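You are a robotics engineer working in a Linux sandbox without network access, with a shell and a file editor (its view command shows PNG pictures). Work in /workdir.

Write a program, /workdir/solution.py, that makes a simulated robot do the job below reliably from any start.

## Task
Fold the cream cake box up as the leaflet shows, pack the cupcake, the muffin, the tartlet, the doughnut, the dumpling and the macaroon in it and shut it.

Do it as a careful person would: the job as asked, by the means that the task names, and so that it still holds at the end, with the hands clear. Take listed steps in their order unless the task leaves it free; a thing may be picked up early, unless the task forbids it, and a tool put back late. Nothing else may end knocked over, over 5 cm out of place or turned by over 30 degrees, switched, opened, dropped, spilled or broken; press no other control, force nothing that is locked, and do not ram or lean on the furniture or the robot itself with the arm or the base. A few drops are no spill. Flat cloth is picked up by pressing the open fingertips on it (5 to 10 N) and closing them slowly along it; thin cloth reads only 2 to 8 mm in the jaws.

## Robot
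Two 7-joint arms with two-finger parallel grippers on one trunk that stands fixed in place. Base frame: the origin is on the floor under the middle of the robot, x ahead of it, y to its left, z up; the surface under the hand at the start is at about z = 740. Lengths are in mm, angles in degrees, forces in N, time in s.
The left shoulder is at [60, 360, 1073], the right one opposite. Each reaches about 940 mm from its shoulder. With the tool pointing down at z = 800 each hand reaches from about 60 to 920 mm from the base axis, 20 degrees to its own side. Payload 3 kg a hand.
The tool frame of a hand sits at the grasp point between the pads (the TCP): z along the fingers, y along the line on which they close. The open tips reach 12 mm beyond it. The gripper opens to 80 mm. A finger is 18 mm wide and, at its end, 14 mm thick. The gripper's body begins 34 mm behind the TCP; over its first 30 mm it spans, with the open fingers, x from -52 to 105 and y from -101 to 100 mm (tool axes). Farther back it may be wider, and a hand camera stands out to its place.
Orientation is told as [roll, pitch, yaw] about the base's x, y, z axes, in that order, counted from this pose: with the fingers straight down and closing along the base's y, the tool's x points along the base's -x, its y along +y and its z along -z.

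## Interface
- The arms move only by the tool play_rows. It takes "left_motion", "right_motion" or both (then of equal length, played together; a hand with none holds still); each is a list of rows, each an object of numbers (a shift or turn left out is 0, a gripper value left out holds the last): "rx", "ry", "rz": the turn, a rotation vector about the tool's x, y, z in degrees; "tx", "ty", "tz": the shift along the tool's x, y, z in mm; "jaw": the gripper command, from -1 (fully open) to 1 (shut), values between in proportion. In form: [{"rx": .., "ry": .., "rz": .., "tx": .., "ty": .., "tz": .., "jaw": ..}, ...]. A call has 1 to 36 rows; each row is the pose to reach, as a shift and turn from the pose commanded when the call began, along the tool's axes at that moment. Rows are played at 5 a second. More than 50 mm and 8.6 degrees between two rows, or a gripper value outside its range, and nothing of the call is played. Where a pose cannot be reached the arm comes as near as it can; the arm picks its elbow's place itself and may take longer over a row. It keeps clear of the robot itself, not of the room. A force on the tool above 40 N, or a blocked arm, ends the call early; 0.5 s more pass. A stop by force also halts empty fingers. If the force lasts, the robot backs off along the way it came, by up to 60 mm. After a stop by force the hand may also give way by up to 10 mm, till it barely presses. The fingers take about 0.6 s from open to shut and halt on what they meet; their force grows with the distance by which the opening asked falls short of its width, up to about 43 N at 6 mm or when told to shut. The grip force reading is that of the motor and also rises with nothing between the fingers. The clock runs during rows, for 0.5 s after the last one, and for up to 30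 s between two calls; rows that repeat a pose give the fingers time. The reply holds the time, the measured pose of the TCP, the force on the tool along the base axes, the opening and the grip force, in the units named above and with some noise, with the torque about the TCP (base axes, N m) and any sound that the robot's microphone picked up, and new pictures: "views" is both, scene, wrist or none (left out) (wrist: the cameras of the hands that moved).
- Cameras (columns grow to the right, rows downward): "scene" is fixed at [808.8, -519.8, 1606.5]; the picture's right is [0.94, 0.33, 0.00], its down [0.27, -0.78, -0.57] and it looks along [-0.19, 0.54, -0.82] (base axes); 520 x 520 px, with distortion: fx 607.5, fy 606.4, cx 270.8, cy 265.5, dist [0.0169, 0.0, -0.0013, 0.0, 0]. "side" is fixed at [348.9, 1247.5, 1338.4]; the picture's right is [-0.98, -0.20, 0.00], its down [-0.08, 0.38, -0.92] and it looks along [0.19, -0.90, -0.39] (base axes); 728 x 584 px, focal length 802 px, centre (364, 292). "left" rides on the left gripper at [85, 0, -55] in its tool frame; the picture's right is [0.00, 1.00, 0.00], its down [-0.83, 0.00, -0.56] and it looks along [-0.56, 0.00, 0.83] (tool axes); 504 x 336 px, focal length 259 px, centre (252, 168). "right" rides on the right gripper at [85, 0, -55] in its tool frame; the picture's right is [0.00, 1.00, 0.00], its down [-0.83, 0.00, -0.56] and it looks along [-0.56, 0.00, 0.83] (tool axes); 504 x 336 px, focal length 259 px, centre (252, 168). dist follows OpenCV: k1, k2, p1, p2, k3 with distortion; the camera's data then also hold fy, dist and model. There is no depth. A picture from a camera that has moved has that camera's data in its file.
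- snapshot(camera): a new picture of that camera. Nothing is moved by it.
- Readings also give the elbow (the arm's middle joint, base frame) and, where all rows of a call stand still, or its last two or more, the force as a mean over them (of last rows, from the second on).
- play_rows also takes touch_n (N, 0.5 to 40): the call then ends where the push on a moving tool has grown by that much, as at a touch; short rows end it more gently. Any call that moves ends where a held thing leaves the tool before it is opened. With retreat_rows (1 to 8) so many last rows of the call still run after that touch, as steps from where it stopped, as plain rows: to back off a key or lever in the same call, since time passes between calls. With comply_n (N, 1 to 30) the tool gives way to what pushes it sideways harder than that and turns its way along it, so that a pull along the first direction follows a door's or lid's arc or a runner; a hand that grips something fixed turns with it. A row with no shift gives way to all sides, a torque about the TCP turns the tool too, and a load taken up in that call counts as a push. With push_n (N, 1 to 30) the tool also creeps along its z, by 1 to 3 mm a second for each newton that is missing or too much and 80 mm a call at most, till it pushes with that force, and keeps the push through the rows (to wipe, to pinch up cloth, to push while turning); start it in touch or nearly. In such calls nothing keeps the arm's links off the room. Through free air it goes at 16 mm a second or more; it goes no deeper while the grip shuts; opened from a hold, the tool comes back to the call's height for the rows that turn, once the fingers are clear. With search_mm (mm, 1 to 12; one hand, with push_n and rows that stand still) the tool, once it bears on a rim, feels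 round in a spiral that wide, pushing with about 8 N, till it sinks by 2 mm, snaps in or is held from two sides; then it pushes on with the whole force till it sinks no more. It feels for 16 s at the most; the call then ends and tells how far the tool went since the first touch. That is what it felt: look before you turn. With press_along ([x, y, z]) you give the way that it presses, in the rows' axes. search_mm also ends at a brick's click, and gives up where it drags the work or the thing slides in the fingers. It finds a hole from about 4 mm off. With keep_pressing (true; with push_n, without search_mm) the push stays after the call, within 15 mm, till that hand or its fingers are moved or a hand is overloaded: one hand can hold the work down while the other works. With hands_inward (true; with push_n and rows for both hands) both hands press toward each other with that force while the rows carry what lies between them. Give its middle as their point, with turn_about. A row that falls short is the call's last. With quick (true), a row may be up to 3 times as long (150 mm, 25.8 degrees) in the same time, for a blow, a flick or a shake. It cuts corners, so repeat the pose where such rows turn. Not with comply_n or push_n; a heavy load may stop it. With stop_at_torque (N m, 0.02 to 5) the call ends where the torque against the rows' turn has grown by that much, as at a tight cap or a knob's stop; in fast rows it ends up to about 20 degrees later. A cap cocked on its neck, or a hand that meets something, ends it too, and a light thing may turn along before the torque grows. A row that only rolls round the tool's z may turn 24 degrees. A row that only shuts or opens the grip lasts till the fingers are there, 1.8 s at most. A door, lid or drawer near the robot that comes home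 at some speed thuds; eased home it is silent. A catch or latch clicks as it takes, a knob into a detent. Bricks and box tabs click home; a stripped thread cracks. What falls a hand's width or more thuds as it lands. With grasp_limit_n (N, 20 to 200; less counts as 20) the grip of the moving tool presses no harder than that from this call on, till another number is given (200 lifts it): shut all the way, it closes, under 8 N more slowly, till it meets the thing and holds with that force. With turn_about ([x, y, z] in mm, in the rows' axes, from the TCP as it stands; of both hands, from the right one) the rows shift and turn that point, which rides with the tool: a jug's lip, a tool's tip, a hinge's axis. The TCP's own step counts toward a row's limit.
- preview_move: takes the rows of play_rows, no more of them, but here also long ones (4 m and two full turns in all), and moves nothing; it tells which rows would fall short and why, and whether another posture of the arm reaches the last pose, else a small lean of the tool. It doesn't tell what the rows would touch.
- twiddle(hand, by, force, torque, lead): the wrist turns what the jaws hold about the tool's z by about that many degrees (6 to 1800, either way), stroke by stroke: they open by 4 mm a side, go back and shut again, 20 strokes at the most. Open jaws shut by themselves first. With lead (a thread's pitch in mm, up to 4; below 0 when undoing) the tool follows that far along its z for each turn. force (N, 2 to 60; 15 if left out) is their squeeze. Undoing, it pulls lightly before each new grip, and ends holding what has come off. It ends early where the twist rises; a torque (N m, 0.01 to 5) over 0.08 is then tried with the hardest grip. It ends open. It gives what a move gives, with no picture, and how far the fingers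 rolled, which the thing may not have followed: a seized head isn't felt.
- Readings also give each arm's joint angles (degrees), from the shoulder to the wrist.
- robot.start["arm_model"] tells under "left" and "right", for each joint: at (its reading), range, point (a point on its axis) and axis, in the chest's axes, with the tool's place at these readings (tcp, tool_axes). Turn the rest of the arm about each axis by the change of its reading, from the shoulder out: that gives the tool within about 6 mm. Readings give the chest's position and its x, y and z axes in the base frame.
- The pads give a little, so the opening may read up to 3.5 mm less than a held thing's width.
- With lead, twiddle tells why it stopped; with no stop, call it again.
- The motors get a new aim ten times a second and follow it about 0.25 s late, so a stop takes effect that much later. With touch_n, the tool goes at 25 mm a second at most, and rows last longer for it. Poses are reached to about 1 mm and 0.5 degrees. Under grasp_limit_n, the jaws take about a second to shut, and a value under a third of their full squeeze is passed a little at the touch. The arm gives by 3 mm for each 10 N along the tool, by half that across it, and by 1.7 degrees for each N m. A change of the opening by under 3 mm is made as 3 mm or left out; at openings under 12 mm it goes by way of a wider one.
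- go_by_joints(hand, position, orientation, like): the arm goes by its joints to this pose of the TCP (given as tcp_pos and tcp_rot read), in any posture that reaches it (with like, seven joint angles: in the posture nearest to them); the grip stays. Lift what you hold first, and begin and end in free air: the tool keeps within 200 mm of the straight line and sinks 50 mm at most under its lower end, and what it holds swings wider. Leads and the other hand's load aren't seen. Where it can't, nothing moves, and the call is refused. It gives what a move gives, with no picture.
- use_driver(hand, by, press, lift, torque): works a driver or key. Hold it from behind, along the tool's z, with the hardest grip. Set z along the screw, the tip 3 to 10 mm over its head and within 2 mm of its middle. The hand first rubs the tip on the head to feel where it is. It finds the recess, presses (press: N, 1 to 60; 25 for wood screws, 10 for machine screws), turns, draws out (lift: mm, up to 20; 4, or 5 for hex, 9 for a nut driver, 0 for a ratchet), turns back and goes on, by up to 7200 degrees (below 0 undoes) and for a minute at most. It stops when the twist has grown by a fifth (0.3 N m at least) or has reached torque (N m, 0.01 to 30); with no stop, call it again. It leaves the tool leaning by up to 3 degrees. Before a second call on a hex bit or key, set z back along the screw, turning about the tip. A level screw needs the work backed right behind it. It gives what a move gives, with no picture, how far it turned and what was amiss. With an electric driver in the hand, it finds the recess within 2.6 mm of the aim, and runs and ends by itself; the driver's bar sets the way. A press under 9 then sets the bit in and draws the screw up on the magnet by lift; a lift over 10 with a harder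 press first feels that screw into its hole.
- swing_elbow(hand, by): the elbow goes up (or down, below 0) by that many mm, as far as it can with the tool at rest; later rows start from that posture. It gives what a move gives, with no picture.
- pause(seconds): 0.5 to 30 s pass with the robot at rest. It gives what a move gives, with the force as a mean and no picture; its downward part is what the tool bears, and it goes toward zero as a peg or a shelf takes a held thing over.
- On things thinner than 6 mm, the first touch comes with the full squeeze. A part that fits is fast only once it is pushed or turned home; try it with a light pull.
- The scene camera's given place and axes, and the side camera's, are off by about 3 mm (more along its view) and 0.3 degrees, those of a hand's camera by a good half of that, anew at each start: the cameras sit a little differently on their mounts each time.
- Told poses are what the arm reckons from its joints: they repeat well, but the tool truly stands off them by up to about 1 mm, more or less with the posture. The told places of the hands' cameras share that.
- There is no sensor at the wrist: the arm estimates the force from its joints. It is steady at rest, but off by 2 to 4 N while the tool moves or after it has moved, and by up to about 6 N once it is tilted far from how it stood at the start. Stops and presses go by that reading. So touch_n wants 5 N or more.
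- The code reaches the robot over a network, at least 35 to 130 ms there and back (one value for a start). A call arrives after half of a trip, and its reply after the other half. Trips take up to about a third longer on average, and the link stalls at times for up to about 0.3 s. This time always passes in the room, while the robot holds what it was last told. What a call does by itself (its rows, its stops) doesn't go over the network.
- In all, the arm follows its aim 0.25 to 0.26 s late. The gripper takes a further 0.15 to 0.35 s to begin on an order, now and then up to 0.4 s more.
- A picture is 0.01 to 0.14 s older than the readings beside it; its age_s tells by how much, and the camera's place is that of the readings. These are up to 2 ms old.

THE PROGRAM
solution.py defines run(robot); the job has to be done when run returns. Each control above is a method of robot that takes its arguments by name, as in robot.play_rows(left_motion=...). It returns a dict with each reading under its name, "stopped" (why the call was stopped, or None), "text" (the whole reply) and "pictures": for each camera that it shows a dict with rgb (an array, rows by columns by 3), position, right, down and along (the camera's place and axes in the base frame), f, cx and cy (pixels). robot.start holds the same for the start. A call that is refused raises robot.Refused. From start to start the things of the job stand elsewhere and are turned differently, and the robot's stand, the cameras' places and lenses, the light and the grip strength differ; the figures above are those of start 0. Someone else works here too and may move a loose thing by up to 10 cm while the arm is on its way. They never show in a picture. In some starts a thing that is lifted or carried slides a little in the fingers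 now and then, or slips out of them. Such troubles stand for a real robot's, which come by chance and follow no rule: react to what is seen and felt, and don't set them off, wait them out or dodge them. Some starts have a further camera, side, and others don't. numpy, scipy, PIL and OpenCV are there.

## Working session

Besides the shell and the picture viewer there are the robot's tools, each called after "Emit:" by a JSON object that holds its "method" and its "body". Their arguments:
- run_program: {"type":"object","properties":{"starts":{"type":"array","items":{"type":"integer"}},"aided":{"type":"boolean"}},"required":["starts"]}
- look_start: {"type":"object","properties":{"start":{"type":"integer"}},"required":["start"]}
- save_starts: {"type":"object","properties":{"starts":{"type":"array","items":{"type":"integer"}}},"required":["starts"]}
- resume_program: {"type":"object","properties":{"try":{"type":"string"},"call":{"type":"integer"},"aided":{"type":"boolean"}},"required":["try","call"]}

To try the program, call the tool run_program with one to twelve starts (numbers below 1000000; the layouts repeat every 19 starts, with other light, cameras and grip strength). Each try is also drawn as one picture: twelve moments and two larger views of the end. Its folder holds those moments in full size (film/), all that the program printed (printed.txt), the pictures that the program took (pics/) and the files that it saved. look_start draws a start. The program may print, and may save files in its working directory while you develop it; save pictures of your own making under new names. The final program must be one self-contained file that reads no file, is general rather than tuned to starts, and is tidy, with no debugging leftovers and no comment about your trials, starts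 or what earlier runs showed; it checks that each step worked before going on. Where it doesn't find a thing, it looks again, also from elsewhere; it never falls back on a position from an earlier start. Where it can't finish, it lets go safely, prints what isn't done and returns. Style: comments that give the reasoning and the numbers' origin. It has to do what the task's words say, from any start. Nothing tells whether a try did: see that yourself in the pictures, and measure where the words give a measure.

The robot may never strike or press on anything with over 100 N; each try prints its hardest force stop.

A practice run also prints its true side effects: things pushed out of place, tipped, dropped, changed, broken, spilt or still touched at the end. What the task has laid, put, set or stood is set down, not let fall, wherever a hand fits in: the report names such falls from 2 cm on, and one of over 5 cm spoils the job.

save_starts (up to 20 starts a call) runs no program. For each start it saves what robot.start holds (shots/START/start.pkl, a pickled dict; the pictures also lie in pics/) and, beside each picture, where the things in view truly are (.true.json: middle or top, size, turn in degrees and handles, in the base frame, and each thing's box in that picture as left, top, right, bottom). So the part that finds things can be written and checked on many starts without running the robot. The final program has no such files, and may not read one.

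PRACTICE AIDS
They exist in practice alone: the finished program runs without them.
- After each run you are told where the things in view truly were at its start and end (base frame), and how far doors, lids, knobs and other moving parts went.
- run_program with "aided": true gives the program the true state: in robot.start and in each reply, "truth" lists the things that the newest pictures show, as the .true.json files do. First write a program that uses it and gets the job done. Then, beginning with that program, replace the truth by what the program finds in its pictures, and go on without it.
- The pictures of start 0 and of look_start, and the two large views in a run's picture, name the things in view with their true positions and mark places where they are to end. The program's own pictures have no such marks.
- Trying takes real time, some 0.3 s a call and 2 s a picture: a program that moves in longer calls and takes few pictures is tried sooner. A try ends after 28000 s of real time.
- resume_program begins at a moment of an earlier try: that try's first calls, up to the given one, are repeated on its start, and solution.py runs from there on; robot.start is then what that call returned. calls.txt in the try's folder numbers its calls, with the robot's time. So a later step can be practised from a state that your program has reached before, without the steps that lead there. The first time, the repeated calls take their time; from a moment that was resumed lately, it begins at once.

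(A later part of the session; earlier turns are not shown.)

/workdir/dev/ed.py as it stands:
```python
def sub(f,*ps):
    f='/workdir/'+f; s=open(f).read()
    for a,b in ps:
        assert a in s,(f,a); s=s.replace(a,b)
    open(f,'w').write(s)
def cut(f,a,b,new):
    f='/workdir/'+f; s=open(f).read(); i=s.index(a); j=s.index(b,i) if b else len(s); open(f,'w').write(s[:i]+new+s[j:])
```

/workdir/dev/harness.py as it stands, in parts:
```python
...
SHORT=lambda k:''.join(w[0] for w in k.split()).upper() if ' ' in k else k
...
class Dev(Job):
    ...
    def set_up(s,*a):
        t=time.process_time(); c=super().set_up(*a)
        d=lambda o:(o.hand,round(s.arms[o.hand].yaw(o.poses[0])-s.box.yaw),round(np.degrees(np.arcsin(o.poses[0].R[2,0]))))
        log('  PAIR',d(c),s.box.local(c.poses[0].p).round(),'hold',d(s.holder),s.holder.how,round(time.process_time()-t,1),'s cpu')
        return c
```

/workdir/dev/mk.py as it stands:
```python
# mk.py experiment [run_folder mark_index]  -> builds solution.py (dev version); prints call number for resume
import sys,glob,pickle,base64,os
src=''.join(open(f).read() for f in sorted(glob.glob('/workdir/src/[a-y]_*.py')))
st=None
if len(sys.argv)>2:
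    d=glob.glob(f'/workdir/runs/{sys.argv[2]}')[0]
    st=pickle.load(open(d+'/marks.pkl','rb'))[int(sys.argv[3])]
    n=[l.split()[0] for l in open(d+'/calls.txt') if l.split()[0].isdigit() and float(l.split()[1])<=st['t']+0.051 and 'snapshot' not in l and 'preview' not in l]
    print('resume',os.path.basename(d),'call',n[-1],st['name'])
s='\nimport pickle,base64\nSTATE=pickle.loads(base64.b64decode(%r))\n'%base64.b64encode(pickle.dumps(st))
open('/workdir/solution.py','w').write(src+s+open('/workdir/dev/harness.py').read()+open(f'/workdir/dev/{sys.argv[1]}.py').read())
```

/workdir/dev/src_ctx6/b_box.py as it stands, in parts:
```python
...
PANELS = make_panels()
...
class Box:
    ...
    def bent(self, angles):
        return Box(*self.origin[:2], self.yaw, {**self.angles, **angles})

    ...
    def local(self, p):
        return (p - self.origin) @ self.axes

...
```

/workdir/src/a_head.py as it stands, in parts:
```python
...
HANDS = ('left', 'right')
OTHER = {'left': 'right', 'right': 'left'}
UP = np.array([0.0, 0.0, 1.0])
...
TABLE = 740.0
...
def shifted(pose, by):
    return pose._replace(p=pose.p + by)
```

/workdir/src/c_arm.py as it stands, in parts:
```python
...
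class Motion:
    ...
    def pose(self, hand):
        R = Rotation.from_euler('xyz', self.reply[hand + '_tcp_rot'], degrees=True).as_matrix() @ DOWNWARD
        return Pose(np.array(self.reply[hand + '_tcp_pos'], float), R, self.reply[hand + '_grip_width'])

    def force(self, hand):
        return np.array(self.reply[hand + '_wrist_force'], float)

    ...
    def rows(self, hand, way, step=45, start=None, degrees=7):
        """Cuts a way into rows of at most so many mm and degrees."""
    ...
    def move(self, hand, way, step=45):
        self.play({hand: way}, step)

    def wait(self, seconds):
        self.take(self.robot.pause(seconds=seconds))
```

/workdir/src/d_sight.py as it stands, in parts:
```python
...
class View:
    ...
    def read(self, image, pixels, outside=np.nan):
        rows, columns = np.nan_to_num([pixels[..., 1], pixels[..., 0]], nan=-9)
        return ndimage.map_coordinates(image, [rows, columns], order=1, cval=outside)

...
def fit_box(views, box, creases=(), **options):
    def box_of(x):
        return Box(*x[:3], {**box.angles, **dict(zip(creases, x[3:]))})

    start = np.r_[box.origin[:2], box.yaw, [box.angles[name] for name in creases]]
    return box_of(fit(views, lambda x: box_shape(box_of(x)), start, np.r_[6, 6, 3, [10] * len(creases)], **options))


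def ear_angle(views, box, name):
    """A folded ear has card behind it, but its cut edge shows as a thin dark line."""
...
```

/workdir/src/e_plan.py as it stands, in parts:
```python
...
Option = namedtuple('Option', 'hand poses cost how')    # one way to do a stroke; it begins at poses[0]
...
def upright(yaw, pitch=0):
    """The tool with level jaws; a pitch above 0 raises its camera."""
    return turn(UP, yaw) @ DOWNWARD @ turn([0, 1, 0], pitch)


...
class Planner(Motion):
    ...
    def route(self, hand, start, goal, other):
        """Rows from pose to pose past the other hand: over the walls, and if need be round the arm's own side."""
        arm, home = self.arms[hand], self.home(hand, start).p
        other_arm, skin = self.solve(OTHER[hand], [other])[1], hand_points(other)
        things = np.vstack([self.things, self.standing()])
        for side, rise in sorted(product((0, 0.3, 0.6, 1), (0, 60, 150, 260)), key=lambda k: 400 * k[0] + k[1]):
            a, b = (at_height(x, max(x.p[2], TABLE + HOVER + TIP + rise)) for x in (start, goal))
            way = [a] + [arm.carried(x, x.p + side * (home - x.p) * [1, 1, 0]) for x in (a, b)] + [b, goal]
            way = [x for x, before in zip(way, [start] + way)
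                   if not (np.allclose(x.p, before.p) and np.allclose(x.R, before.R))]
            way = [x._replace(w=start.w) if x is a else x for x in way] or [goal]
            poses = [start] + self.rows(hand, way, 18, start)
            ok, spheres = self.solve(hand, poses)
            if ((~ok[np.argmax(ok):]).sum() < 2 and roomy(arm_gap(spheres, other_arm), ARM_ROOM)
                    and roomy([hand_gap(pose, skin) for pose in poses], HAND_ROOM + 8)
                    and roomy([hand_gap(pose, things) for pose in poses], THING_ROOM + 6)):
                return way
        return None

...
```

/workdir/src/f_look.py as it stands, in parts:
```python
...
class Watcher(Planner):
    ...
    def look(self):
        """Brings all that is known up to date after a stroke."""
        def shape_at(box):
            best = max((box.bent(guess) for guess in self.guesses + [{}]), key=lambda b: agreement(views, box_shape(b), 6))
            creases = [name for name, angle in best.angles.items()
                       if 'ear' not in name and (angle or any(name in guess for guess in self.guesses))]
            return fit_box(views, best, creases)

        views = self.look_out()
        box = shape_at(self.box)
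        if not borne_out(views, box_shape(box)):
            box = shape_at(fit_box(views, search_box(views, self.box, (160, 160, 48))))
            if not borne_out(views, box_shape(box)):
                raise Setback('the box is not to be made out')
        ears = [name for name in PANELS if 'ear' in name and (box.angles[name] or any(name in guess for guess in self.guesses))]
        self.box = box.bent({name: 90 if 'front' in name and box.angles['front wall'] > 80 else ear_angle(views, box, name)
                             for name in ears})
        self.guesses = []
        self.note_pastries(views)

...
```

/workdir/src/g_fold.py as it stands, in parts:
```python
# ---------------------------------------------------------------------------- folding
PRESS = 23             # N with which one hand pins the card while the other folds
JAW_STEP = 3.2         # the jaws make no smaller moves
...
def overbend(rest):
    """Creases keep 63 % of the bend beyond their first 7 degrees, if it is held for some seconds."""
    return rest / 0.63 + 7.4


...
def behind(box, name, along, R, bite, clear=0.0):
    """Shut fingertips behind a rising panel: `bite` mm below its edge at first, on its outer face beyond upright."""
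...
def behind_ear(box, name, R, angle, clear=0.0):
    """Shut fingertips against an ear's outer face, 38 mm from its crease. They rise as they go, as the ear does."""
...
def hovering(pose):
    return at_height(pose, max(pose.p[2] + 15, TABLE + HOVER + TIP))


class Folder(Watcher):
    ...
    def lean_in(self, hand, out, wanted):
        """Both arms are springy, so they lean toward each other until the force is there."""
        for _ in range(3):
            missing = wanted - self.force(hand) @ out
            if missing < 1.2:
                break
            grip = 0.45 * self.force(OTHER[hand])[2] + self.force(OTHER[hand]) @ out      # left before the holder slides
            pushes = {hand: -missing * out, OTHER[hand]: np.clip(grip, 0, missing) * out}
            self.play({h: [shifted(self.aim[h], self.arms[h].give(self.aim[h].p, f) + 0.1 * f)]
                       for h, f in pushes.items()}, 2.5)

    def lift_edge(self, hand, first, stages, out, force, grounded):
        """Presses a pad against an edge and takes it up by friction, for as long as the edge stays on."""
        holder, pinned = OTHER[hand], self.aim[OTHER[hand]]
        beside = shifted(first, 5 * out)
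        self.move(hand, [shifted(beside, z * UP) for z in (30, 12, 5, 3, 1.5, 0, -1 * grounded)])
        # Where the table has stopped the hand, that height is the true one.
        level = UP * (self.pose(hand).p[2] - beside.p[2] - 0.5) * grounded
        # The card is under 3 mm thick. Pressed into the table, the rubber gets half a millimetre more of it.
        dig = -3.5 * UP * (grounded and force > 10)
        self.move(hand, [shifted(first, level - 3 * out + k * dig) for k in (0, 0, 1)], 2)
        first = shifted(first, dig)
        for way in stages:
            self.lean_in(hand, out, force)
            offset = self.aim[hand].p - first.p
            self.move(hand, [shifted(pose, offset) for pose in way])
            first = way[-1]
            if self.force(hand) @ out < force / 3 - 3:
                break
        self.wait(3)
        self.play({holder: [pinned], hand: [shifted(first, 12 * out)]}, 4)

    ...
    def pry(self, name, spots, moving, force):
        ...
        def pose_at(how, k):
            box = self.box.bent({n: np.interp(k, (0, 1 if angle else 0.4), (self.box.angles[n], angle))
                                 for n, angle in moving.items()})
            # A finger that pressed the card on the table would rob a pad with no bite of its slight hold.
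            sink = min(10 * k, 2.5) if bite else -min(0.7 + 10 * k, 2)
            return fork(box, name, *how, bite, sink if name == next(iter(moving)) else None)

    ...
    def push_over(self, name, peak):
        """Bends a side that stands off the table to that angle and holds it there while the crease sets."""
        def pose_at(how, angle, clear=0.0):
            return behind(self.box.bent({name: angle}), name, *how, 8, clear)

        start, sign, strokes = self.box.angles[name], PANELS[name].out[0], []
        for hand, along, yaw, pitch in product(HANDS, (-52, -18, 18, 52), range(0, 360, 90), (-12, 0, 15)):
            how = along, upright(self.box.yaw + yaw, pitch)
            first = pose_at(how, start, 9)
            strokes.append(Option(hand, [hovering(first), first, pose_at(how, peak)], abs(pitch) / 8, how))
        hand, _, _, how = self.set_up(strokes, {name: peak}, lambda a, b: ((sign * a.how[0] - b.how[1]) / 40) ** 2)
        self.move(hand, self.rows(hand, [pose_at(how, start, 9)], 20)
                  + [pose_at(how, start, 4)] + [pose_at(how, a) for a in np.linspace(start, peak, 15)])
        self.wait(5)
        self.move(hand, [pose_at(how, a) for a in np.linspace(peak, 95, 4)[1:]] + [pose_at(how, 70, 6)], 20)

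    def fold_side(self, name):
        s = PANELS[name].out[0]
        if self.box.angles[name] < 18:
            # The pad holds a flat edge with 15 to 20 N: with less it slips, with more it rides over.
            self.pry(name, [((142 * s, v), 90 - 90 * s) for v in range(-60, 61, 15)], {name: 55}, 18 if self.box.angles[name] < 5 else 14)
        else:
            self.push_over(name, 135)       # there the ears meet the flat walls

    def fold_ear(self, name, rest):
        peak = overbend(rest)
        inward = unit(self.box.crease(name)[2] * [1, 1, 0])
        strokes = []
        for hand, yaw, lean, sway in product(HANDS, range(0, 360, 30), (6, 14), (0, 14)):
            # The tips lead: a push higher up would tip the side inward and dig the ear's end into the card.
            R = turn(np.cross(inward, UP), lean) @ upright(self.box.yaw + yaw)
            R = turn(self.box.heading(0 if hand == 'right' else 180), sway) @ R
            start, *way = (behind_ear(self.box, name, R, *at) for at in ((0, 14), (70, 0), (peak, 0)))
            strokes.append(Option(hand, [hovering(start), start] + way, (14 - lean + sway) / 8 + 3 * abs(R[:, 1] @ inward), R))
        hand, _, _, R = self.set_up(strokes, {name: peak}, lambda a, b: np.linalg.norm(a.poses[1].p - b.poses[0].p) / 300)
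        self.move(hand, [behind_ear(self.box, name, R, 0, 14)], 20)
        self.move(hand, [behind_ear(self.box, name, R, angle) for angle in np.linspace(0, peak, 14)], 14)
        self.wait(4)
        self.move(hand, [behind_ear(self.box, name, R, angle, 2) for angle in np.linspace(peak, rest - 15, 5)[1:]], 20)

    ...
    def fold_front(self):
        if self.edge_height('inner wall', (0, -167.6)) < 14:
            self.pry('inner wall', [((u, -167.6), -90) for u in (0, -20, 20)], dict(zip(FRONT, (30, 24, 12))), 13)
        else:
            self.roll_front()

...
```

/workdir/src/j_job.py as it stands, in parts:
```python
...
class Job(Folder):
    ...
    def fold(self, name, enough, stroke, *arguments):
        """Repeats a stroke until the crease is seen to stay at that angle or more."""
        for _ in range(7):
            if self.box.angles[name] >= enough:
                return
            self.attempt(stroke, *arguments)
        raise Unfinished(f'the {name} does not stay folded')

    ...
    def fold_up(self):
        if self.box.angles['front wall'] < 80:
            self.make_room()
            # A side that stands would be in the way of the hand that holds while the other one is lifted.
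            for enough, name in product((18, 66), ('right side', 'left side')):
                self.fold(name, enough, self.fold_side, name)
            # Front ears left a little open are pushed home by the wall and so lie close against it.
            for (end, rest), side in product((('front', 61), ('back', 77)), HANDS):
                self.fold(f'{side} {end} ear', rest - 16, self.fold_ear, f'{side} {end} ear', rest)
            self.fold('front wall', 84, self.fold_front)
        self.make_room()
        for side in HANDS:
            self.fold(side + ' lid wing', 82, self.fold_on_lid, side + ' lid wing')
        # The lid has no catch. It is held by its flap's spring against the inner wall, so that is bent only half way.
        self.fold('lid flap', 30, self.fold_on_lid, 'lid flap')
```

```bash
cd /workdir; cat >> dev/harness.py <<'E'
    def see(s,*cams,tag=''):
        T={}
        for n in cams:
            t=s.robot.snapshot(camera=n).get('truth') or []; T.update({SHORT(x['name'].replace('cream cake box ','')):round(x['now']) for x in t if 'now' in x})
        old=s.__dict__.setdefault('seen',{}); h=cams[0]; p=s.pose(h)
        print(tag,s.box.local(p.p).round()[1 if abs(s.box.local(p.p)[0])<25 else 0:],'F',(s.force(h)@s.box.axes).round(),'w',p.w,' '.join(f'{k}={v}' for k,v in T.items() if old.get(k,0)!=v)); old.update(T)
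E
cat > dev/y2.py <<'E'
def run(robot):
    d=self=Dev(robot); name='right side'; peak=155
    def pose_at(how, angle, clear=0.0):
        return behind(self.box.bent({name: angle}), name, *how, 8, clear)
    start, sign, strokes = self.box.angles[name], PANELS[name].out[0], []
    for hand, along, yaw, pitch in product(HANDS, (-52, -18, 18, 52), range(0, 360, 90), (-12, 0, 15)):
        how = along, upright(self.box.yaw + yaw, pitch)
        first = pose_at(how, start, 9)
        strokes.append(Option(hand, [hovering(first), first, pose_at(how, peak)], abs(pitch) / 8, how))
    hand, _, _, how = self.set_up(strokes, {name: peak}, lambda a, b: ((sign * a.how[0] - b.how[1]) / 40) ** 2)
    self.move(hand, self.rows(hand, [pose_at(how, start, 9)], 20) + [pose_at(how, start, 4)] + [pose_at(how, a) for a in np.linspace(start, 130, 15)])
    for a in range(130,170,5):
        self.move(hand,[pose_at(how,a)],2); d.see(hand,tag=a)
        if np.linalg.norm(d.force(hand))>24: break
    self.wait(5); d.see(hand)
    self.move(hand, [pose_at(how, a) for a in np.linspace(a, 95, 6)[1:]] + [pose_at(how, 70, 6)], 20); d.see(hand)
    self.wait(10); d.see(hand)
E
python3 dev/mk.py y2 088_start4 4
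```

```text
resume 088_start4 call 120 fold_side LS
```

Emit:
{"method": "resume_program", "body": {"try": "088_start4", "call": 120, "aided": true}}

```text
start 4: the program ran to its end; ended at 242 s after 30 calls; force stops 0; side effects: order box is still touched; picture: runs/089_start4/film.png
truly, at the start (base frame, mm): cream cake box middle [584.0, 150.0, 741.0], turned 0.0 degrees; cupcake middle [466.0, -120.0, 754.0], turned 124.0 degrees; cream cake box inside top [584.0, 152.0, 743.0], turned 0.0 degrees; muffin middle [565.0, -83.0, 755.0], turned 15.0 degrees; tartlet middle [477.0, -211.0, 752.0], turned -88.0 degrees; doughnut middle [648.0, -83.0, 754.0], turned 21.0 degrees; dumpling middle [593.0, -291.0, 755.0], turned -113.0 degrees; macaroon middle [612.0, -189.0, 755.0], turned -29.0 degrees; cream cake box left side middle [463.0, 151.0, 741.0], turned to 0.0 degrees (shut 90.0, open 0.0); cream cake box back wall middle [584.0, 249.0, 741.0], turned to -0.0 degrees (shut 90.0, open 0.0); cream cake box left back ear middle [464.0, 249.0, 741.0], turned to 0.0 degrees (shut 90.0, open 0.0); cream cake box front wall middle [583.0, 52.0, 741.0], turned to -0.0 degrees (shut 90.0, open 0.0); cream cake box left front ear middle [463.0, 51.0, 741.0], turned to -0.0 degrees (shut 90.0, open 0.0); cream cake box wall top middle [583.0, 27.0, 741.0], turned to -0.0 degrees (shut 90.0, open 0.0); cream cake box right side middle [704.0, 150.0, 741.0], turned to 0.0 degrees (shut 90.0, open 0.0); cream cake box inner wall middle [583.0, 3.0, 741.0], turned to 0.0 degrees (shut 90.0, open 0.0)
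truly, at the end (base frame, mm): cream cake box middle [553.0, 170.0, 741.0], turned -1.0 degrees; cupcake middle [466.0, -120.0, 754.0], turned 124.0 degrees; cream cake box inside top [553.0, 171.0, 743.0], turned -1.0 degrees; muffin middle [565.0, -83.0, 755.0], turned 15.0 degrees; tartlet middle [477.0, -211.0, 752.0], turned -88.0 degrees; doughnut middle [648.0, -83.0, 754.0], turned 21.0 degrees; dumpling middle [593.0, -291.0, 755.0], turned -113.0 degrees; macaroon middle [612.0, -189.0, 755.0], turned -29.0 degrees; cream cake box right side middle [651.0, 168.0, 763.0], turned to 91.9 degrees (shut 90.0, open 0.0); cream cake box left side middle [436.0, 172.0, 753.0], turned to 32.8 degrees (shut 90.0, open 0.0); cream cake box left front ear middle [434.0, 72.0, 753.0], turned to 0.2 degrees (shut 90.0, open 0.0); cream cake box right front ear middle [664.0, 72.0, 763.0], turned to -33.4 degrees (shut 90.0, open 0.0); cream cake box front wall middle [551.0, 72.0, 742.0], turned to 0.0 degrees (shut 90.0, open 0.0); cream cake box right back ear middle [666.0, 261.0, 763.0], turned to -33.4 degrees (shut 90.0, open 0.0); cream cake box wall top middle [551.0, 47.0, 742.0], turned to -0.0 degrees (shut 90.0, open 0.0); cream cake box left back ear middle [438.0, 269.0, 753.0], turned to 0.1 degrees (shut 90.0, open 0.0)
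truly, parts that move: cream cake box left side turns from 90 (shut) to 0 (open) degrees: 0 at the start, 0 to 62.7 on the way, 32.8 at the end; cream cake box back wall turns from 90 (shut) to 0 (open) degrees: -0 at the start, -0 to -0 on the way, -0 at the end; cream cake box left back ear turns from 90 (shut) to 0 (open) degrees: 0 at the start, 0 to 0.1 on the way, 0.1 at the end; cream cake box front wall turns from 90 (shut) to 0 (open) degrees: -0 at the start, -0 to -0 on the way, 0 at the end; cream cake box left front ear turns from 90 (shut) to 0 (open) degrees: -0 at the start, -0 to 0.2 on the way, 0.2 at the end; cream cake box wall top turns from 90 (shut) to 0 (open) degrees: -0 at the start, -0 to -0 on the way, -0 at the end; cream cake box right side turns from 90 (shut) to 0 (open) degrees: 0 at the start, 0 to 156.9 on the way, 91.9 at the end; cream cake box inner wall turns from 90 (shut) to 0 (open) degrees: 0 at the start, 0 to 0 on the way, -0 at the end
130 [ 88. -18.  43.] F [ 3. -1.  1.] w 0.0 RS=126 LS=33
135 [ 85. -18.  41.] F [ 3. -1.  1.] w 0.0 RS=132
140 [ 83. -18.  40.] F [ 5. -2.  2.] w 0.0 RS=135 RFE=-1 RBE=-1
145 [ 82. -18.  39.] F [ 6. -1.  4.] w 0.0 RS=137 RFE=-5 RBE=-5
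150 [ 81. -18.  37.] F [6. 1. 6.] w 0.0 RS=140 RFE=-11 RBE=-11
155 [ 80. -18.  36.] F [5. 1. 9.] w 0.0 RS=142 RFE=-17 RBE=-17
160 [ 79. -18.  35.] F [ 3.  2. 13.] w 0.0 RS=146 RFE=-25 RBE=-25
165 [ 78. -18.  34.] F [ 3.  2. 15.] w 0.0 RS=148 RFE=-33 RBE=-33
 [ 75. -18.  29.] F [-0.  1.  8.] w 0.0 RS=157 RFE=-66 RBE=-66
 [129. -18.  45.] F [-1. -1. -1.] w 0.0 RS=92 RFE=-33 RBE=-33
 [129. -18.  46.] F [-1. -1. -1.] w 0.0
```

```bash
cd /workdir; python3 - <<'E'
exec(open('dev/ed.py').read())
sub('src/g_fold.py',
 ("PRESS = 23 ","PRESS = 24 "),
 ("""        # The card is under 3 mm thick. Pressed into the table, the rubber gets half a millimetre more of it.
        dig = -3.5 * UP * (grounded and force > 10)
        self.move(hand, [shifted(first, level - 3 * out + k * dig) for k in (0, 0, 1)], 2)
        first = shifted(first, dig)
""","""        self.move(hand, [shifted(first, level - 3 * out)], 2)
"""),
 ("beside.p[2] - 0.5) * grounded","beside.p[2] - 0.8) * grounded"),
 ("-min(0.7 + 10 * k, 2)","-min(1 + 10 * k, 2)"),
 ("""            grip = 0.45 * self.force(OTHER[hand])[2] + self.force(OTHER[hand]) @ out      # left before the holder slides
            pushes = {hand: -missing * out, OTHER[hand]: np.clip(grip, 0, missing) * out}
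""","""            # The holder slides at 0.7 of its downward force, which its own push may lessen.
            held = self.force(OTHER[hand])
            pushes = {hand: -missing * out,
                      OTHER[hand]: np.clip(PRESS / 2 + held @ out, 0, missing) * out - max(0, PRESS + 1 - held[2]) * UP}
"""),
 ("{name: 55}, 18 if self.box.angles[name] < 5 else 14)","{name: 55}, 17.5 if self.box.angles[name] < 5 else 14)"),
 ("(30, 24, 12))), 13)","(30, 24, 12))), 17.5)"),
 ("self.push_over(name, 135)       # there the ears meet the flat walls","self.push_over(name, 153)"),
 ("""        hand, _, _, how = self.set_up(strokes, {name: peak}, lambda a, b: ((sign * a.how[0] - b.how[1]) / 40) ** 2)
""","""        # From 134 degrees on, the ears meet the flat walls and give way outward.
        moving = {name: peak, **{ear: -25 for ear, panel in PANELS.items() if panel.parent == name}}
        hand, _, _, how = self.set_up(strokes, moving, lambda a, b: ((sign * a.how[0] - b.how[1]) / 40) ** 2)
"""),
 ("[pose_at(how, a) for a in np.linspace(start, peak, 15)])","[pose_at(how, a) for a in np.r_[np.linspace(start, 130, 14), np.linspace(133, peak, 8)]])"),
 ("for a in np.linspace(peak, 95, 4)[1:]]","for a in np.linspace(peak, 95, 6)[1:]]"),
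 ("        peak = overbend(rest)\n        inward","        now, peak = self.box.angles[name], overbend(rest)\n        inward"),
 ("for at in ((0, 14), (70, 0), (peak, 0)))","for at in ((now, 14), (70, 0), (peak, 0)))"),
 ("[behind_ear(self.box, name, R, 0, 14)], 20)","[behind_ear(self.box, name, R, now, 14)], 20)"),
 ("for angle in np.linspace(0, peak, 14)], 14)","for angle in np.linspace(now, peak, 15)], 14)"))
sub('src/j_job.py',
 ("product((18, 66),","product((18, 81),"),
 ("""            # Front ears left a little open are pushed home by the wall and so lie close against it.
            for (end, rest), side in product((('front', 61), ('back', 77)), HANDS):
                self.fold(f'{side} {end} ear', rest - 16, self.fold_ear, f'{side} {end} ear', rest)
""","""            # Ears left a little open are pushed home by the wall and so lie close against it.
            for end, side in product(('front', 'back'), HANDS):
                self.fold(f'{side} {end} ear', 60, self.fold_ear, f'{side} {end} ear', 77)
"""))
sub('src/f_look.py',
 ("""            creases = [name for name, angle in best.angles.items()
                       if 'ear' not in name and (angle or any(name in guess for guess in self.guesses))]
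            return fit_box(views, best, creases)

""","""            return fit_box(views, best, [name for name, angle in best.angles.items()
                                         if (angle or name in moved) and ('ear' not in name or angle < 25)])

        moved = {name for guess in self.guesses for name in guess}
"""),
 ("""        ears = [name for name in PANELS if 'ear' in name and (box.angles[name] or any(name in guess for guess in self.guesses))]
        self.box = box.bent({name: 90 if 'front' in name and box.angles['front wall'] > 80 else ear_angle(views, box, name)
                             for name in ears})
""","""        ears = {name: ear_angle(views, box, name) for name in moved if 'ear' in name and box.angles[name] >= 25}
        if box.angles['front wall'] > 80:
            ears.update({side + ' front ear': 90 for side in HANDS})
        self.box = box.bent(ears)
"""))
sub('src/e_plan.py',
 ("        for side, rise in sorted(product((0, 0.3, 0.6, 1), (0, 60, 150, 260)), key=lambda k: 400 * k[0] + k[1]):",
  "        # After a stroke it isn't known yet how high the card stands, so a hand that is to go up does so first.\n"
  "        wanted = 60 * (goal.p[2] > TABLE + 200)\n"
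  "        for side, rise in sorted(product((0, 0.3, 0.6, 1), (0, 60, 150, 260)), key=lambda k: 400 * k[0] + abs(k[1] - wanted)):"))
E
python3 dev/mk.py y1
```

```text
(no output)
```

Emit:
{"method": "run_program", "body": {"starts": [4,15,0], "aided": true}}

```text
start 4: the program ran to its end; ended at 435 s after 269 calls; force stops 1, the hardest at 40 N; side effects: none; picture: runs/090_start4/film.png
truly, at the start (base frame, mm): cream cake box middle [584.0, 150.0, 741.0], turned 0.0 degrees; cupcake middle [466.0, -120.0, 754.0], turned 124.0 degrees; cream cake box inside top [584.0, 152.0, 743.0], turned 0.0 degrees; muffin middle [565.0, -83.0, 755.0], turned 15.0 degrees; tartlet middle [477.0, -211.0, 752.0], turned -88.0 degrees; doughnut middle [648.0, -83.0, 754.0], turned 21.0 degrees; dumpling middle [593.0, -291.0, 755.0], turned -113.0 degrees; macaroon middle [612.0, -189.0, 755.0], turned -29.0 degrees; cream cake box left side middle [463.0, 151.0, 741.0], turned to 0.0 degrees (shut 90.0, open 0.0); cream cake box back wall middle [584.0, 249.0, 741.0], turned to -0.0 degrees (shut 90.0, open 0.0); cream cake box left back ear middle [464.0, 249.0, 741.0], turned to 0.0 degrees (shut 90.0, open 0.0); cream cake box front wall middle [583.0, 52.0, 741.0], turned to -0.0 degrees (shut 90.0, open 0.0); cream cake box left front ear middle [463.0, 51.0, 741.0], turned to -0.0 degrees (shut 90.0, open 0.0); cream cake box wall top middle [583.0, 27.0, 741.0], turned to -0.0 degrees (shut 90.0, open 0.0); cream cake box right side middle [704.0, 150.0, 741.0], turned to 0.0 degrees (shut 90.0, open 0.0); cream cake box inner wall middle [583.0, 3.0, 741.0], turned to 0.0 degrees (shut 90.0, open 0.0)
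truly, at the end (base frame, mm): cream cake box middle [606.0, 187.0, 742.0], turned 1.0 degrees; cupcake middle [466.0, -120.0, 754.0], turned 124.0 degrees; cream cake box inside top [606.0, 189.0, 744.0], turned 1.0 degrees; muffin middle [565.0, -83.0, 755.0], turned 15.0 degrees; tartlet middle [477.0, -211.0, 752.0], turned -88.0 degrees; doughnut middle [648.0, -83.0, 754.0], turned 21.0 degrees; dumpling middle [593.0, -291.0, 755.0], turned -113.0 degrees; macaroon middle [612.0, -189.0, 755.0], turned -29.0 degrees; cream cake box left front ear middle [532.0, 108.0, 768.0], turned to 80.3 degrees (shut 90.0, open 0.0); cream cake box right back ear middle [684.0, 267.0, 768.0], turned to 79.1 degrees (shut 90.0, open 0.0); cream cake box front wall middle [608.0, 89.0, 742.0], turned to -1.8 degrees (shut 90.0, open 0.0); cream cake box wall top middle [608.0, 64.0, 742.0], turned to 0.7 degrees (shut 90.0, open 0.0); cream cake box inner wall middle [609.0, 40.0, 742.0], turned to 0.7 degrees (shut 90.0, open 0.0); cream cake box back wall middle [604.0, 286.0, 742.0], turned to 0.3 degrees (shut 90.0, open 0.0); cream cake box right lid wing middle [713.0, 383.0, 742.0], turned to 0.1 degrees (shut 90.0, open 0.0); cream cake box left side middle [504.0, 186.0, 764.0], turned to 81.2 degrees (shut 90.0, open 0.0)
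truly, parts that move: cream cake box left side turns from 90 (shut) to 0 (open) degrees: 0 at the start, -0.1 to 146.8 on the way, 81.2 at the end; cream cake box back wall turns from 90 (shut) to 0 (open) degrees: -0 at the start, -0 to 1.1 on the way, 0.3 at the end; cream cake box left back ear turns from 90 (shut) to 0 (open) degrees: 0 at the start, -28.9 to 140.6 on the way, 80.9 at the end; cream cake box front wall turns from 90 (shut) to 0 (open) degrees: -0 at the start, -3.7 to -0 on the way, -1.8 at the end; cream cake box left front ear turns from 90 (shut) to 0 (open) degrees: -0 at the start, -29 to 142.3 on the way, 80.3 at the end; cream cake box wall top turns from 90 (shut) to 0 (open) degrees: -0 at the start, -0 to 0.7 on the way, 0.7 at the end; cream cake box right side turns from 90 (shut) to 0 (open) degrees: 0 at the start, 0 to 140.5 on the way, 84.5 at the end; cream cake box inner wall turns from 90 (shut) to 0 (open) degrees: 0 at the start, 0 to 0.8 on the way, 0.7 at the end
survey [584.  150.7] -0.4 6 
1 fold_side RS t70 v4: RS=17
2 fold_side RS t117 v6: RS=29
3 fold_side LS t166 v8: LS=20
4 fold_side RS t207 v10: RS=82
5 fold_side LS t252 v12: LS=86 LFE=-12 LBE=-12
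Setback: stopped in row 15 (right hand): the force on the tool passed its limit at 40 N (the readings are from after the stop); the commanded pose is now the measured one
6 fold_ear LFE t281 v14: LFE=32 RS=64 moved [25. 38.  2.] POSE ERR [ 0.2  0.6 -0.3] tilt 1
7 fold_ear LFE t318 v16: LS=80 LFE=81 FOOD ERR [('cupcake', 8)]
8 fold_ear RFE t369 v18: RS=80 RFE=78 FOOD ERR [('cupcake', 8)]
9 fold_ear LBE t404 v20: LBE=78 FOOD ERR [('cupcake', 8)]
Looking again: the hands bar each other
Looking again: the hands bar each other
Looking again: the hands bar each other
UNFINISHED the work cannot be seen

start 15: the program ran to its end; ended at 461 s after 341 calls; force stops 2, the hardest at 53 N; side effects: none; picture: runs/090_start15/film.png
truly, at the start (base frame, mm): cream cake box middle [577.0, 132.0, 741.0], turned -4.0 degrees; cupcake middle [392.0, -119.0, 754.0], turned -174.0 degrees; cream cake box inside top [577.0, 134.0, 743.0], turned -4.0 degrees; muffin middle [470.0, -335.0, 755.0], turned 161.0 degrees; tartlet middle [564.0, -170.0, 752.0], turned 108.0 degrees; doughnut middle [685.0, -154.0, 754.0], turned 4.0 degrees; dumpling middle [441.0, -253.0, 755.0], turned -90.0 degrees; macaroon middle [471.0, -87.0, 755.0], turned -44.0 degrees; cream cake box right back ear middle [703.0, 221.0, 741.0], turned to 0.0 degrees (shut 90.0, open 0.0); leaflet middle [855.0, 111.0, 873.0], turned -93.0 degrees; cream cake box right side middle [697.0, 124.0, 741.0], turned to 0.0 degrees (shut 90.0, open 0.0); cream cake box back wall middle [583.0, 230.0, 741.0], turned to -0.0 degrees (shut 90.0, open 0.0); cream cake box right lid wing middle [700.0, 318.0, 741.0], turned to 0.0 degrees (shut 90.0, open 0.0); cream cake box lid middle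 [590.0, 323.0, 741.0], turned to 0.0 degrees (shut 90.0, open 0.0); cream cake box right front ear middle [690.0, 24.0, 741.0], turned to -0.0 degrees (shut 90.0, open 0.0); cream cake box front wall middle [570.0, 34.0, 741.0], turned to -0.0 degrees (shut 90.0, open 0.0)
truly, at the end (base frame, mm): cream cake box middle [530.0, 182.0, 742.0], turned 0.0 degrees; cupcake middle [392.0, -119.0, 754.0], turned -174.0 degrees; cream cake box inside top [530.0, 183.0, 744.0], turned 0.0 degrees; muffin middle [470.0, -335.0, 755.0], turned 161.0 degrees; tartlet middle [564.0, -170.0, 752.0], turned 108.0 degrees; doughnut middle [685.0, -154.0, 754.0], turned 4.0 degrees; dumpling middle [441.0, -253.0, 755.0], turned -90.0 degrees; macaroon middle [471.0, -87.0, 755.0], turned -44.0 degrees; cream cake box left side middle [429.0, 182.0, 764.0], turned to 82.9 degrees (shut 90.0, open 0.0); cream cake box back wall middle [530.0, 280.0, 742.0], turned to 0.4 degrees (shut 90.0, open 0.0); cream cake box left front ear middle [455.0, 105.0, 768.0], turned to 82.0 degrees (shut 90.0, open 0.0); cream cake box front wall middle [530.0, 83.0, 742.0], turned to -2.3 degrees (shut 90.0, open 0.0); cream cake box left back ear middle [424.0, 279.0, 762.0], turned to -12.4 degrees (shut 90.0, open 0.0); cream cake box right side middle [632.0, 182.0, 764.0], turned to 83.3 degrees (shut 90.0, open 0.0); cream cake box wall top middle [530.0, 58.0, 742.0], turned to 0.9 degrees (shut 90.0, open 0.0); cream cake box right back ear middle [635.0, 279.0, 762.0], turned to -6.9 degrees (shut 90.0, open 0.0)
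truly, parts that move: cream cake box right back ear turns from 90 (shut) to 0 (open) degrees: 0 at the start, -20.7 to 0 on the way, -6.9 at the end; cream cake box right side turns from 90 (shut) to 0 (open) degrees: 0 at the start, 0 to 143.5 on the way, 83.3 at the end; cream cake box back wall turns from 90 (shut) to 0 (open) degrees: -0 at the start, -0 to 1.4 on the way, 0.4 at the end; cream cake box right lid wing turns from 90 (shut) to 0 (open) degrees: 0 at the start, 0 to 0.1 on the way, 0.1 at the end; cream cake box lid turns from 90 (shut) to 0 (open) degrees: 0 at the start, 0 to 0.2 on the way, 0.1 at the end; cream cake box right front ear turns from 90 (shut) to 0 (open) degrees: -0 at the start, -20.7 to -0 on the way, -7.4 at the end; cream cake box front wall turns from 90 (shut) to 0 (open) degrees: -0 at the start, -4.5 to 0.1 on the way, -2.3 at the end; cream cake box left back ear turns from 90 (shut) to 0 (open) degrees: 0 at the start, -28 to 0.2 on the way, -12.4 at the end
survey [576.7 131.1] -3.8 6 
1 slide  t55 v4:  moved [-46.  34.  -2.]
2 fold_side RS t98 v6: RS=17
3 fold_side RS t147 v8: RS=31
4 fold_side LS t197 v10: LS=7
5 fold_side LS t249 v12: LS=27
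6 fold_side RS t292 v14: RS=83 RFE=-7 RBE=-8
Setback: stopped in row 18 (right hand): the force on the tool passed its limit at 40 N (the readings are from after the stop); the commanded pose is now the measured one
7 fold_side LS t330 v16: LS=44 moved [31.  5.  4.]
8 fold_side LS t376 v18: LS=86 LFE=-12 LBE=-12
Setback: stopped in row 14 (right hand): the force on the tool passed its limit at 53 N (the readings are from after the stop); the commanded pose is now the measured one
9 fold_ear LFE t406 v20: LFE=33 moved [25. 30.  5.] POSE ERR [-0.4 -0.4  0.3] tilt 1
10 fold_ear LFE t442 v22: LFE=84 POSE ERR [-0.5 -0.9  0.3] tilt 1
Setback: the hands found no room at the right front ear
Looking again: the hands bar each other
Looking again: the hands bar each other
Looking again: the hands bar each other
UNFINISHED the work cannot be seen

start 0: the program ran to its end; ended at 893 s after 591 calls; force stops 2, the hardest at 40 N; side effects: none; picture: runs/090_start0/film.png
truly, at the start (base frame, mm): cream cake box middle [572.0, 117.0, 741.0], turned 1.0 degrees; cupcake middle [590.0, -228.0, 754.0], turned -3.0 degrees; cream cake box inside top [572.0, 119.0, 743.0], turned 1.0 degrees; muffin middle [720.0, -254.0, 755.0], turned -153.0 degrees; tartlet middle [611.0, -96.0, 752.0], turned 5.0 degrees; doughnut middle [448.0, -168.0, 754.0], turned 89.0 degrees; dumpling middle [528.0, -154.0, 755.0], turned -11.0 degrees; macaroon middle [733.0, -76.0, 755.0], turned 81.0 degrees; cream cake box left side middle [452.0, 115.0, 741.0], turned to 0.0 degrees (shut 90.0, open 0.0); cream cake box back wall middle [570.0, 215.0, 741.0], turned to -0.0 degrees (shut 90.0, open 0.0); cream cake box left back ear middle [450.0, 212.0, 741.0],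 turned to 0.0 degrees (shut 90.0, open 0.0); cream cake box front wall middle [574.0, 19.0, 741.0], turned to -0.0 degrees (shut 90.0, open 0.0); cream cake box left front ear middle [454.0, 14.0, 741.0], turned to -0.0 degrees (shut 90.0, open 0.0); cream cake box lid middle [569.0, 308.0, 741.0], turned to 0.0 degrees (shut 90.0, open 0.0); cream cake box left lid wing middle [458.0, 309.0, 741.0], turned to 0.0 degrees (shut 90.0, open 0.0); cream cake box wall top middle [575.0, -6.0, 741.0], turned to -0.0 degrees (shut 90.0, open 0.0)
truly, at the end (base frame, mm): cream cake box middle [575.0, 170.0, 741.0], turned 1.0 degrees; cupcake middle [590.0, -228.0, 754.0], turned -3.0 degrees; cream cake box inside top [575.0, 171.0, 743.0], turned 1.0 degrees; muffin middle [720.0, -254.0, 755.0], turned -153.0 degrees; tartlet middle [611.0, -96.0, 752.0], turned 5.0 degrees; doughnut middle [448.0, -168.0, 754.0], turned 89.0 degrees; dumpling middle [528.0, -154.0, 755.0], turned -11.0 degrees; macaroon middle [733.0, -76.0, 755.0], turned 81.0 degrees; cream cake box lid flap middle [568.0, 443.0, 765.0], turned to 45.9 degrees (shut 90.0, open 0.0); cream cake box wall top middle [577.0, 96.0, 785.0], turned to 81.2 degrees (shut 90.0, open 0.0); cream cake box lid middle [571.0, 361.0, 747.0], turned to 4.1 degrees (shut 90.0, open 0.0); cream cake box right lid wing middle [665.0, 365.0, 763.0], turned to 88.8 degrees (shut 90.0, open 0.0); cream cake box left lid wing middle [475.0, 360.0, 763.0], turned to 87.5 degrees (shut 90.0, open 0.0); cream cake box front wall middle [577.0, 93.0, 763.0], turned to 89.4 degrees (shut 90.0, open 0.0); cream cake box inner wall middle [577.0, 100.0, 764.0], turned to 97.8 degrees (shut 90.0, open 0.0); cream cake box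 left front ear middle [505.0, 95.0, 764.0], turned to 89.5 degrees (shut 90.0, open 0.0)
truly, parts that move: cream cake box left side turns from 90 (shut) to 0 (open) degrees: 0 at the start, -0.1 to 146.6 on the way, 88.6 at the end; cream cake box back wall turns from 90 (shut) to 0 (open) degrees: -0 at the start, -0 to 15.1 on the way, -0 at the end; cream cake box left back ear turns from 90 (shut) to 0 (open) degrees: 0 at the start, -27.9 to 139.9 on the way, 80.4 at the end; cream cake box front wall turns from 90 (shut) to 0 (open) degrees: -0 at the start, -0.1 to 91.1 on the way, 89.4 at the end; cream cake box left front ear turns from 90 (shut) to 0 (open) degrees: -0 at the start, -27.9 to 136.9 on the way, 89.5 at the end; cream cake box lid turns from 90 (shut) to 0 (open) degrees: 0 at the start, 0 to 33.9 on the way, 4.1 at the end; cream cake box left lid wing turns from 90 (shut) to 0 (open) degrees: 0 at the start, 0 to 151 on the way, 87.5 at the end; cream cake box wall top turns from 90 (shut) to 0 (open) degrees: -0 at the start, -0 to 98.1 on the way, 81.2 at the end
survey [571.9 116.6] 1.1 6 
1 slide  t54 v4:  moved [-13.  36.  -1.]
2 fold_side RS t96 v6: RS=11
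3 fold_side RS t145 v8: RS=31
4 fold_side LS t191 v10: LS=8
5 fold_side LS t240 v12: LS=29
6 fold_side RS t280 v14: RS=83 RFE=-7 RBE=-7
7 fold_side LS t325 v16: LS=85 LFE=-12 LBE=-12
Setback: stopped in row 12 (left hand): the force on the tool passed its limit at 40 N (the readings are from after the stop); the commanded pose is now the measured one
8 fold_ear LFE t353 v18: LFE=30 moved [17. 21.  4.]
9 fold_ear LFE t389 v20: LFE=78
10 fold_ear RFE t426 v22: RS=77 RFE=72
11 fold_ear LBE t460 v24: LS=82 LBE=78
12 fold_ear RBE t494 v26: RS=81 RBE=78
13 fold_front  t534 v28: FW=18 ANG ERR {'WT': (2, 12.6), 'FW': (18, 12.9)}
14 fold_front  t582 v30: FW=91 WT=59 LS=89 LFE=90 RS=88 RFE=90 ANG ERR {'WT': (59, 81.1), 'IW': (-2, 97.8)}
Setback: stopped in row 8 (right hand): the force on the tool passed its limit at 40 N (the readings are from after the stop); the commanded pose is now the measured one
15 fold_on_lid LLW t614 v32:  ANG ERR {'WT': (60, 81.1), 'IW': (-3, 97.8)}
16 fold_on_lid LLW t656 v34: lid=4 ANG ERR {'WT': (60, 81.1), 'IW': (-3, 97.8)}
17 fold_on_lid LLW t695 v36: LLW=42 ANG ERR {'WT': (60, 81.1), 'IW': (-4, 97.8)}
18 fold_on_lid LLW t733 v38: LLW=88 ANG ERR {'WT': (60, 81.1), 'IW': (-4, 97.8)}
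19 fold_on_lid RLW t775 v40: lid=12 ANG ERR {'WT': (60, 81.1), 'IW': (-3, 97.8)}
20 fold_on_lid RLW t815 v42: lid=6 RLW=40 ANG ERR {'WT': (60, 81.1), 'IW': (-4, 97.8)}
21 fold_on_lid RLW t852 v44: RLW=89 ANG ERR {'WT': (60, 81.1), 'IW': (-4, 97.8)}
22 fold_on_lid LF t893 v46: LF=46 ANG ERR {'WT': (61, 81.2), 'IW': (-3, 97.8)}
```

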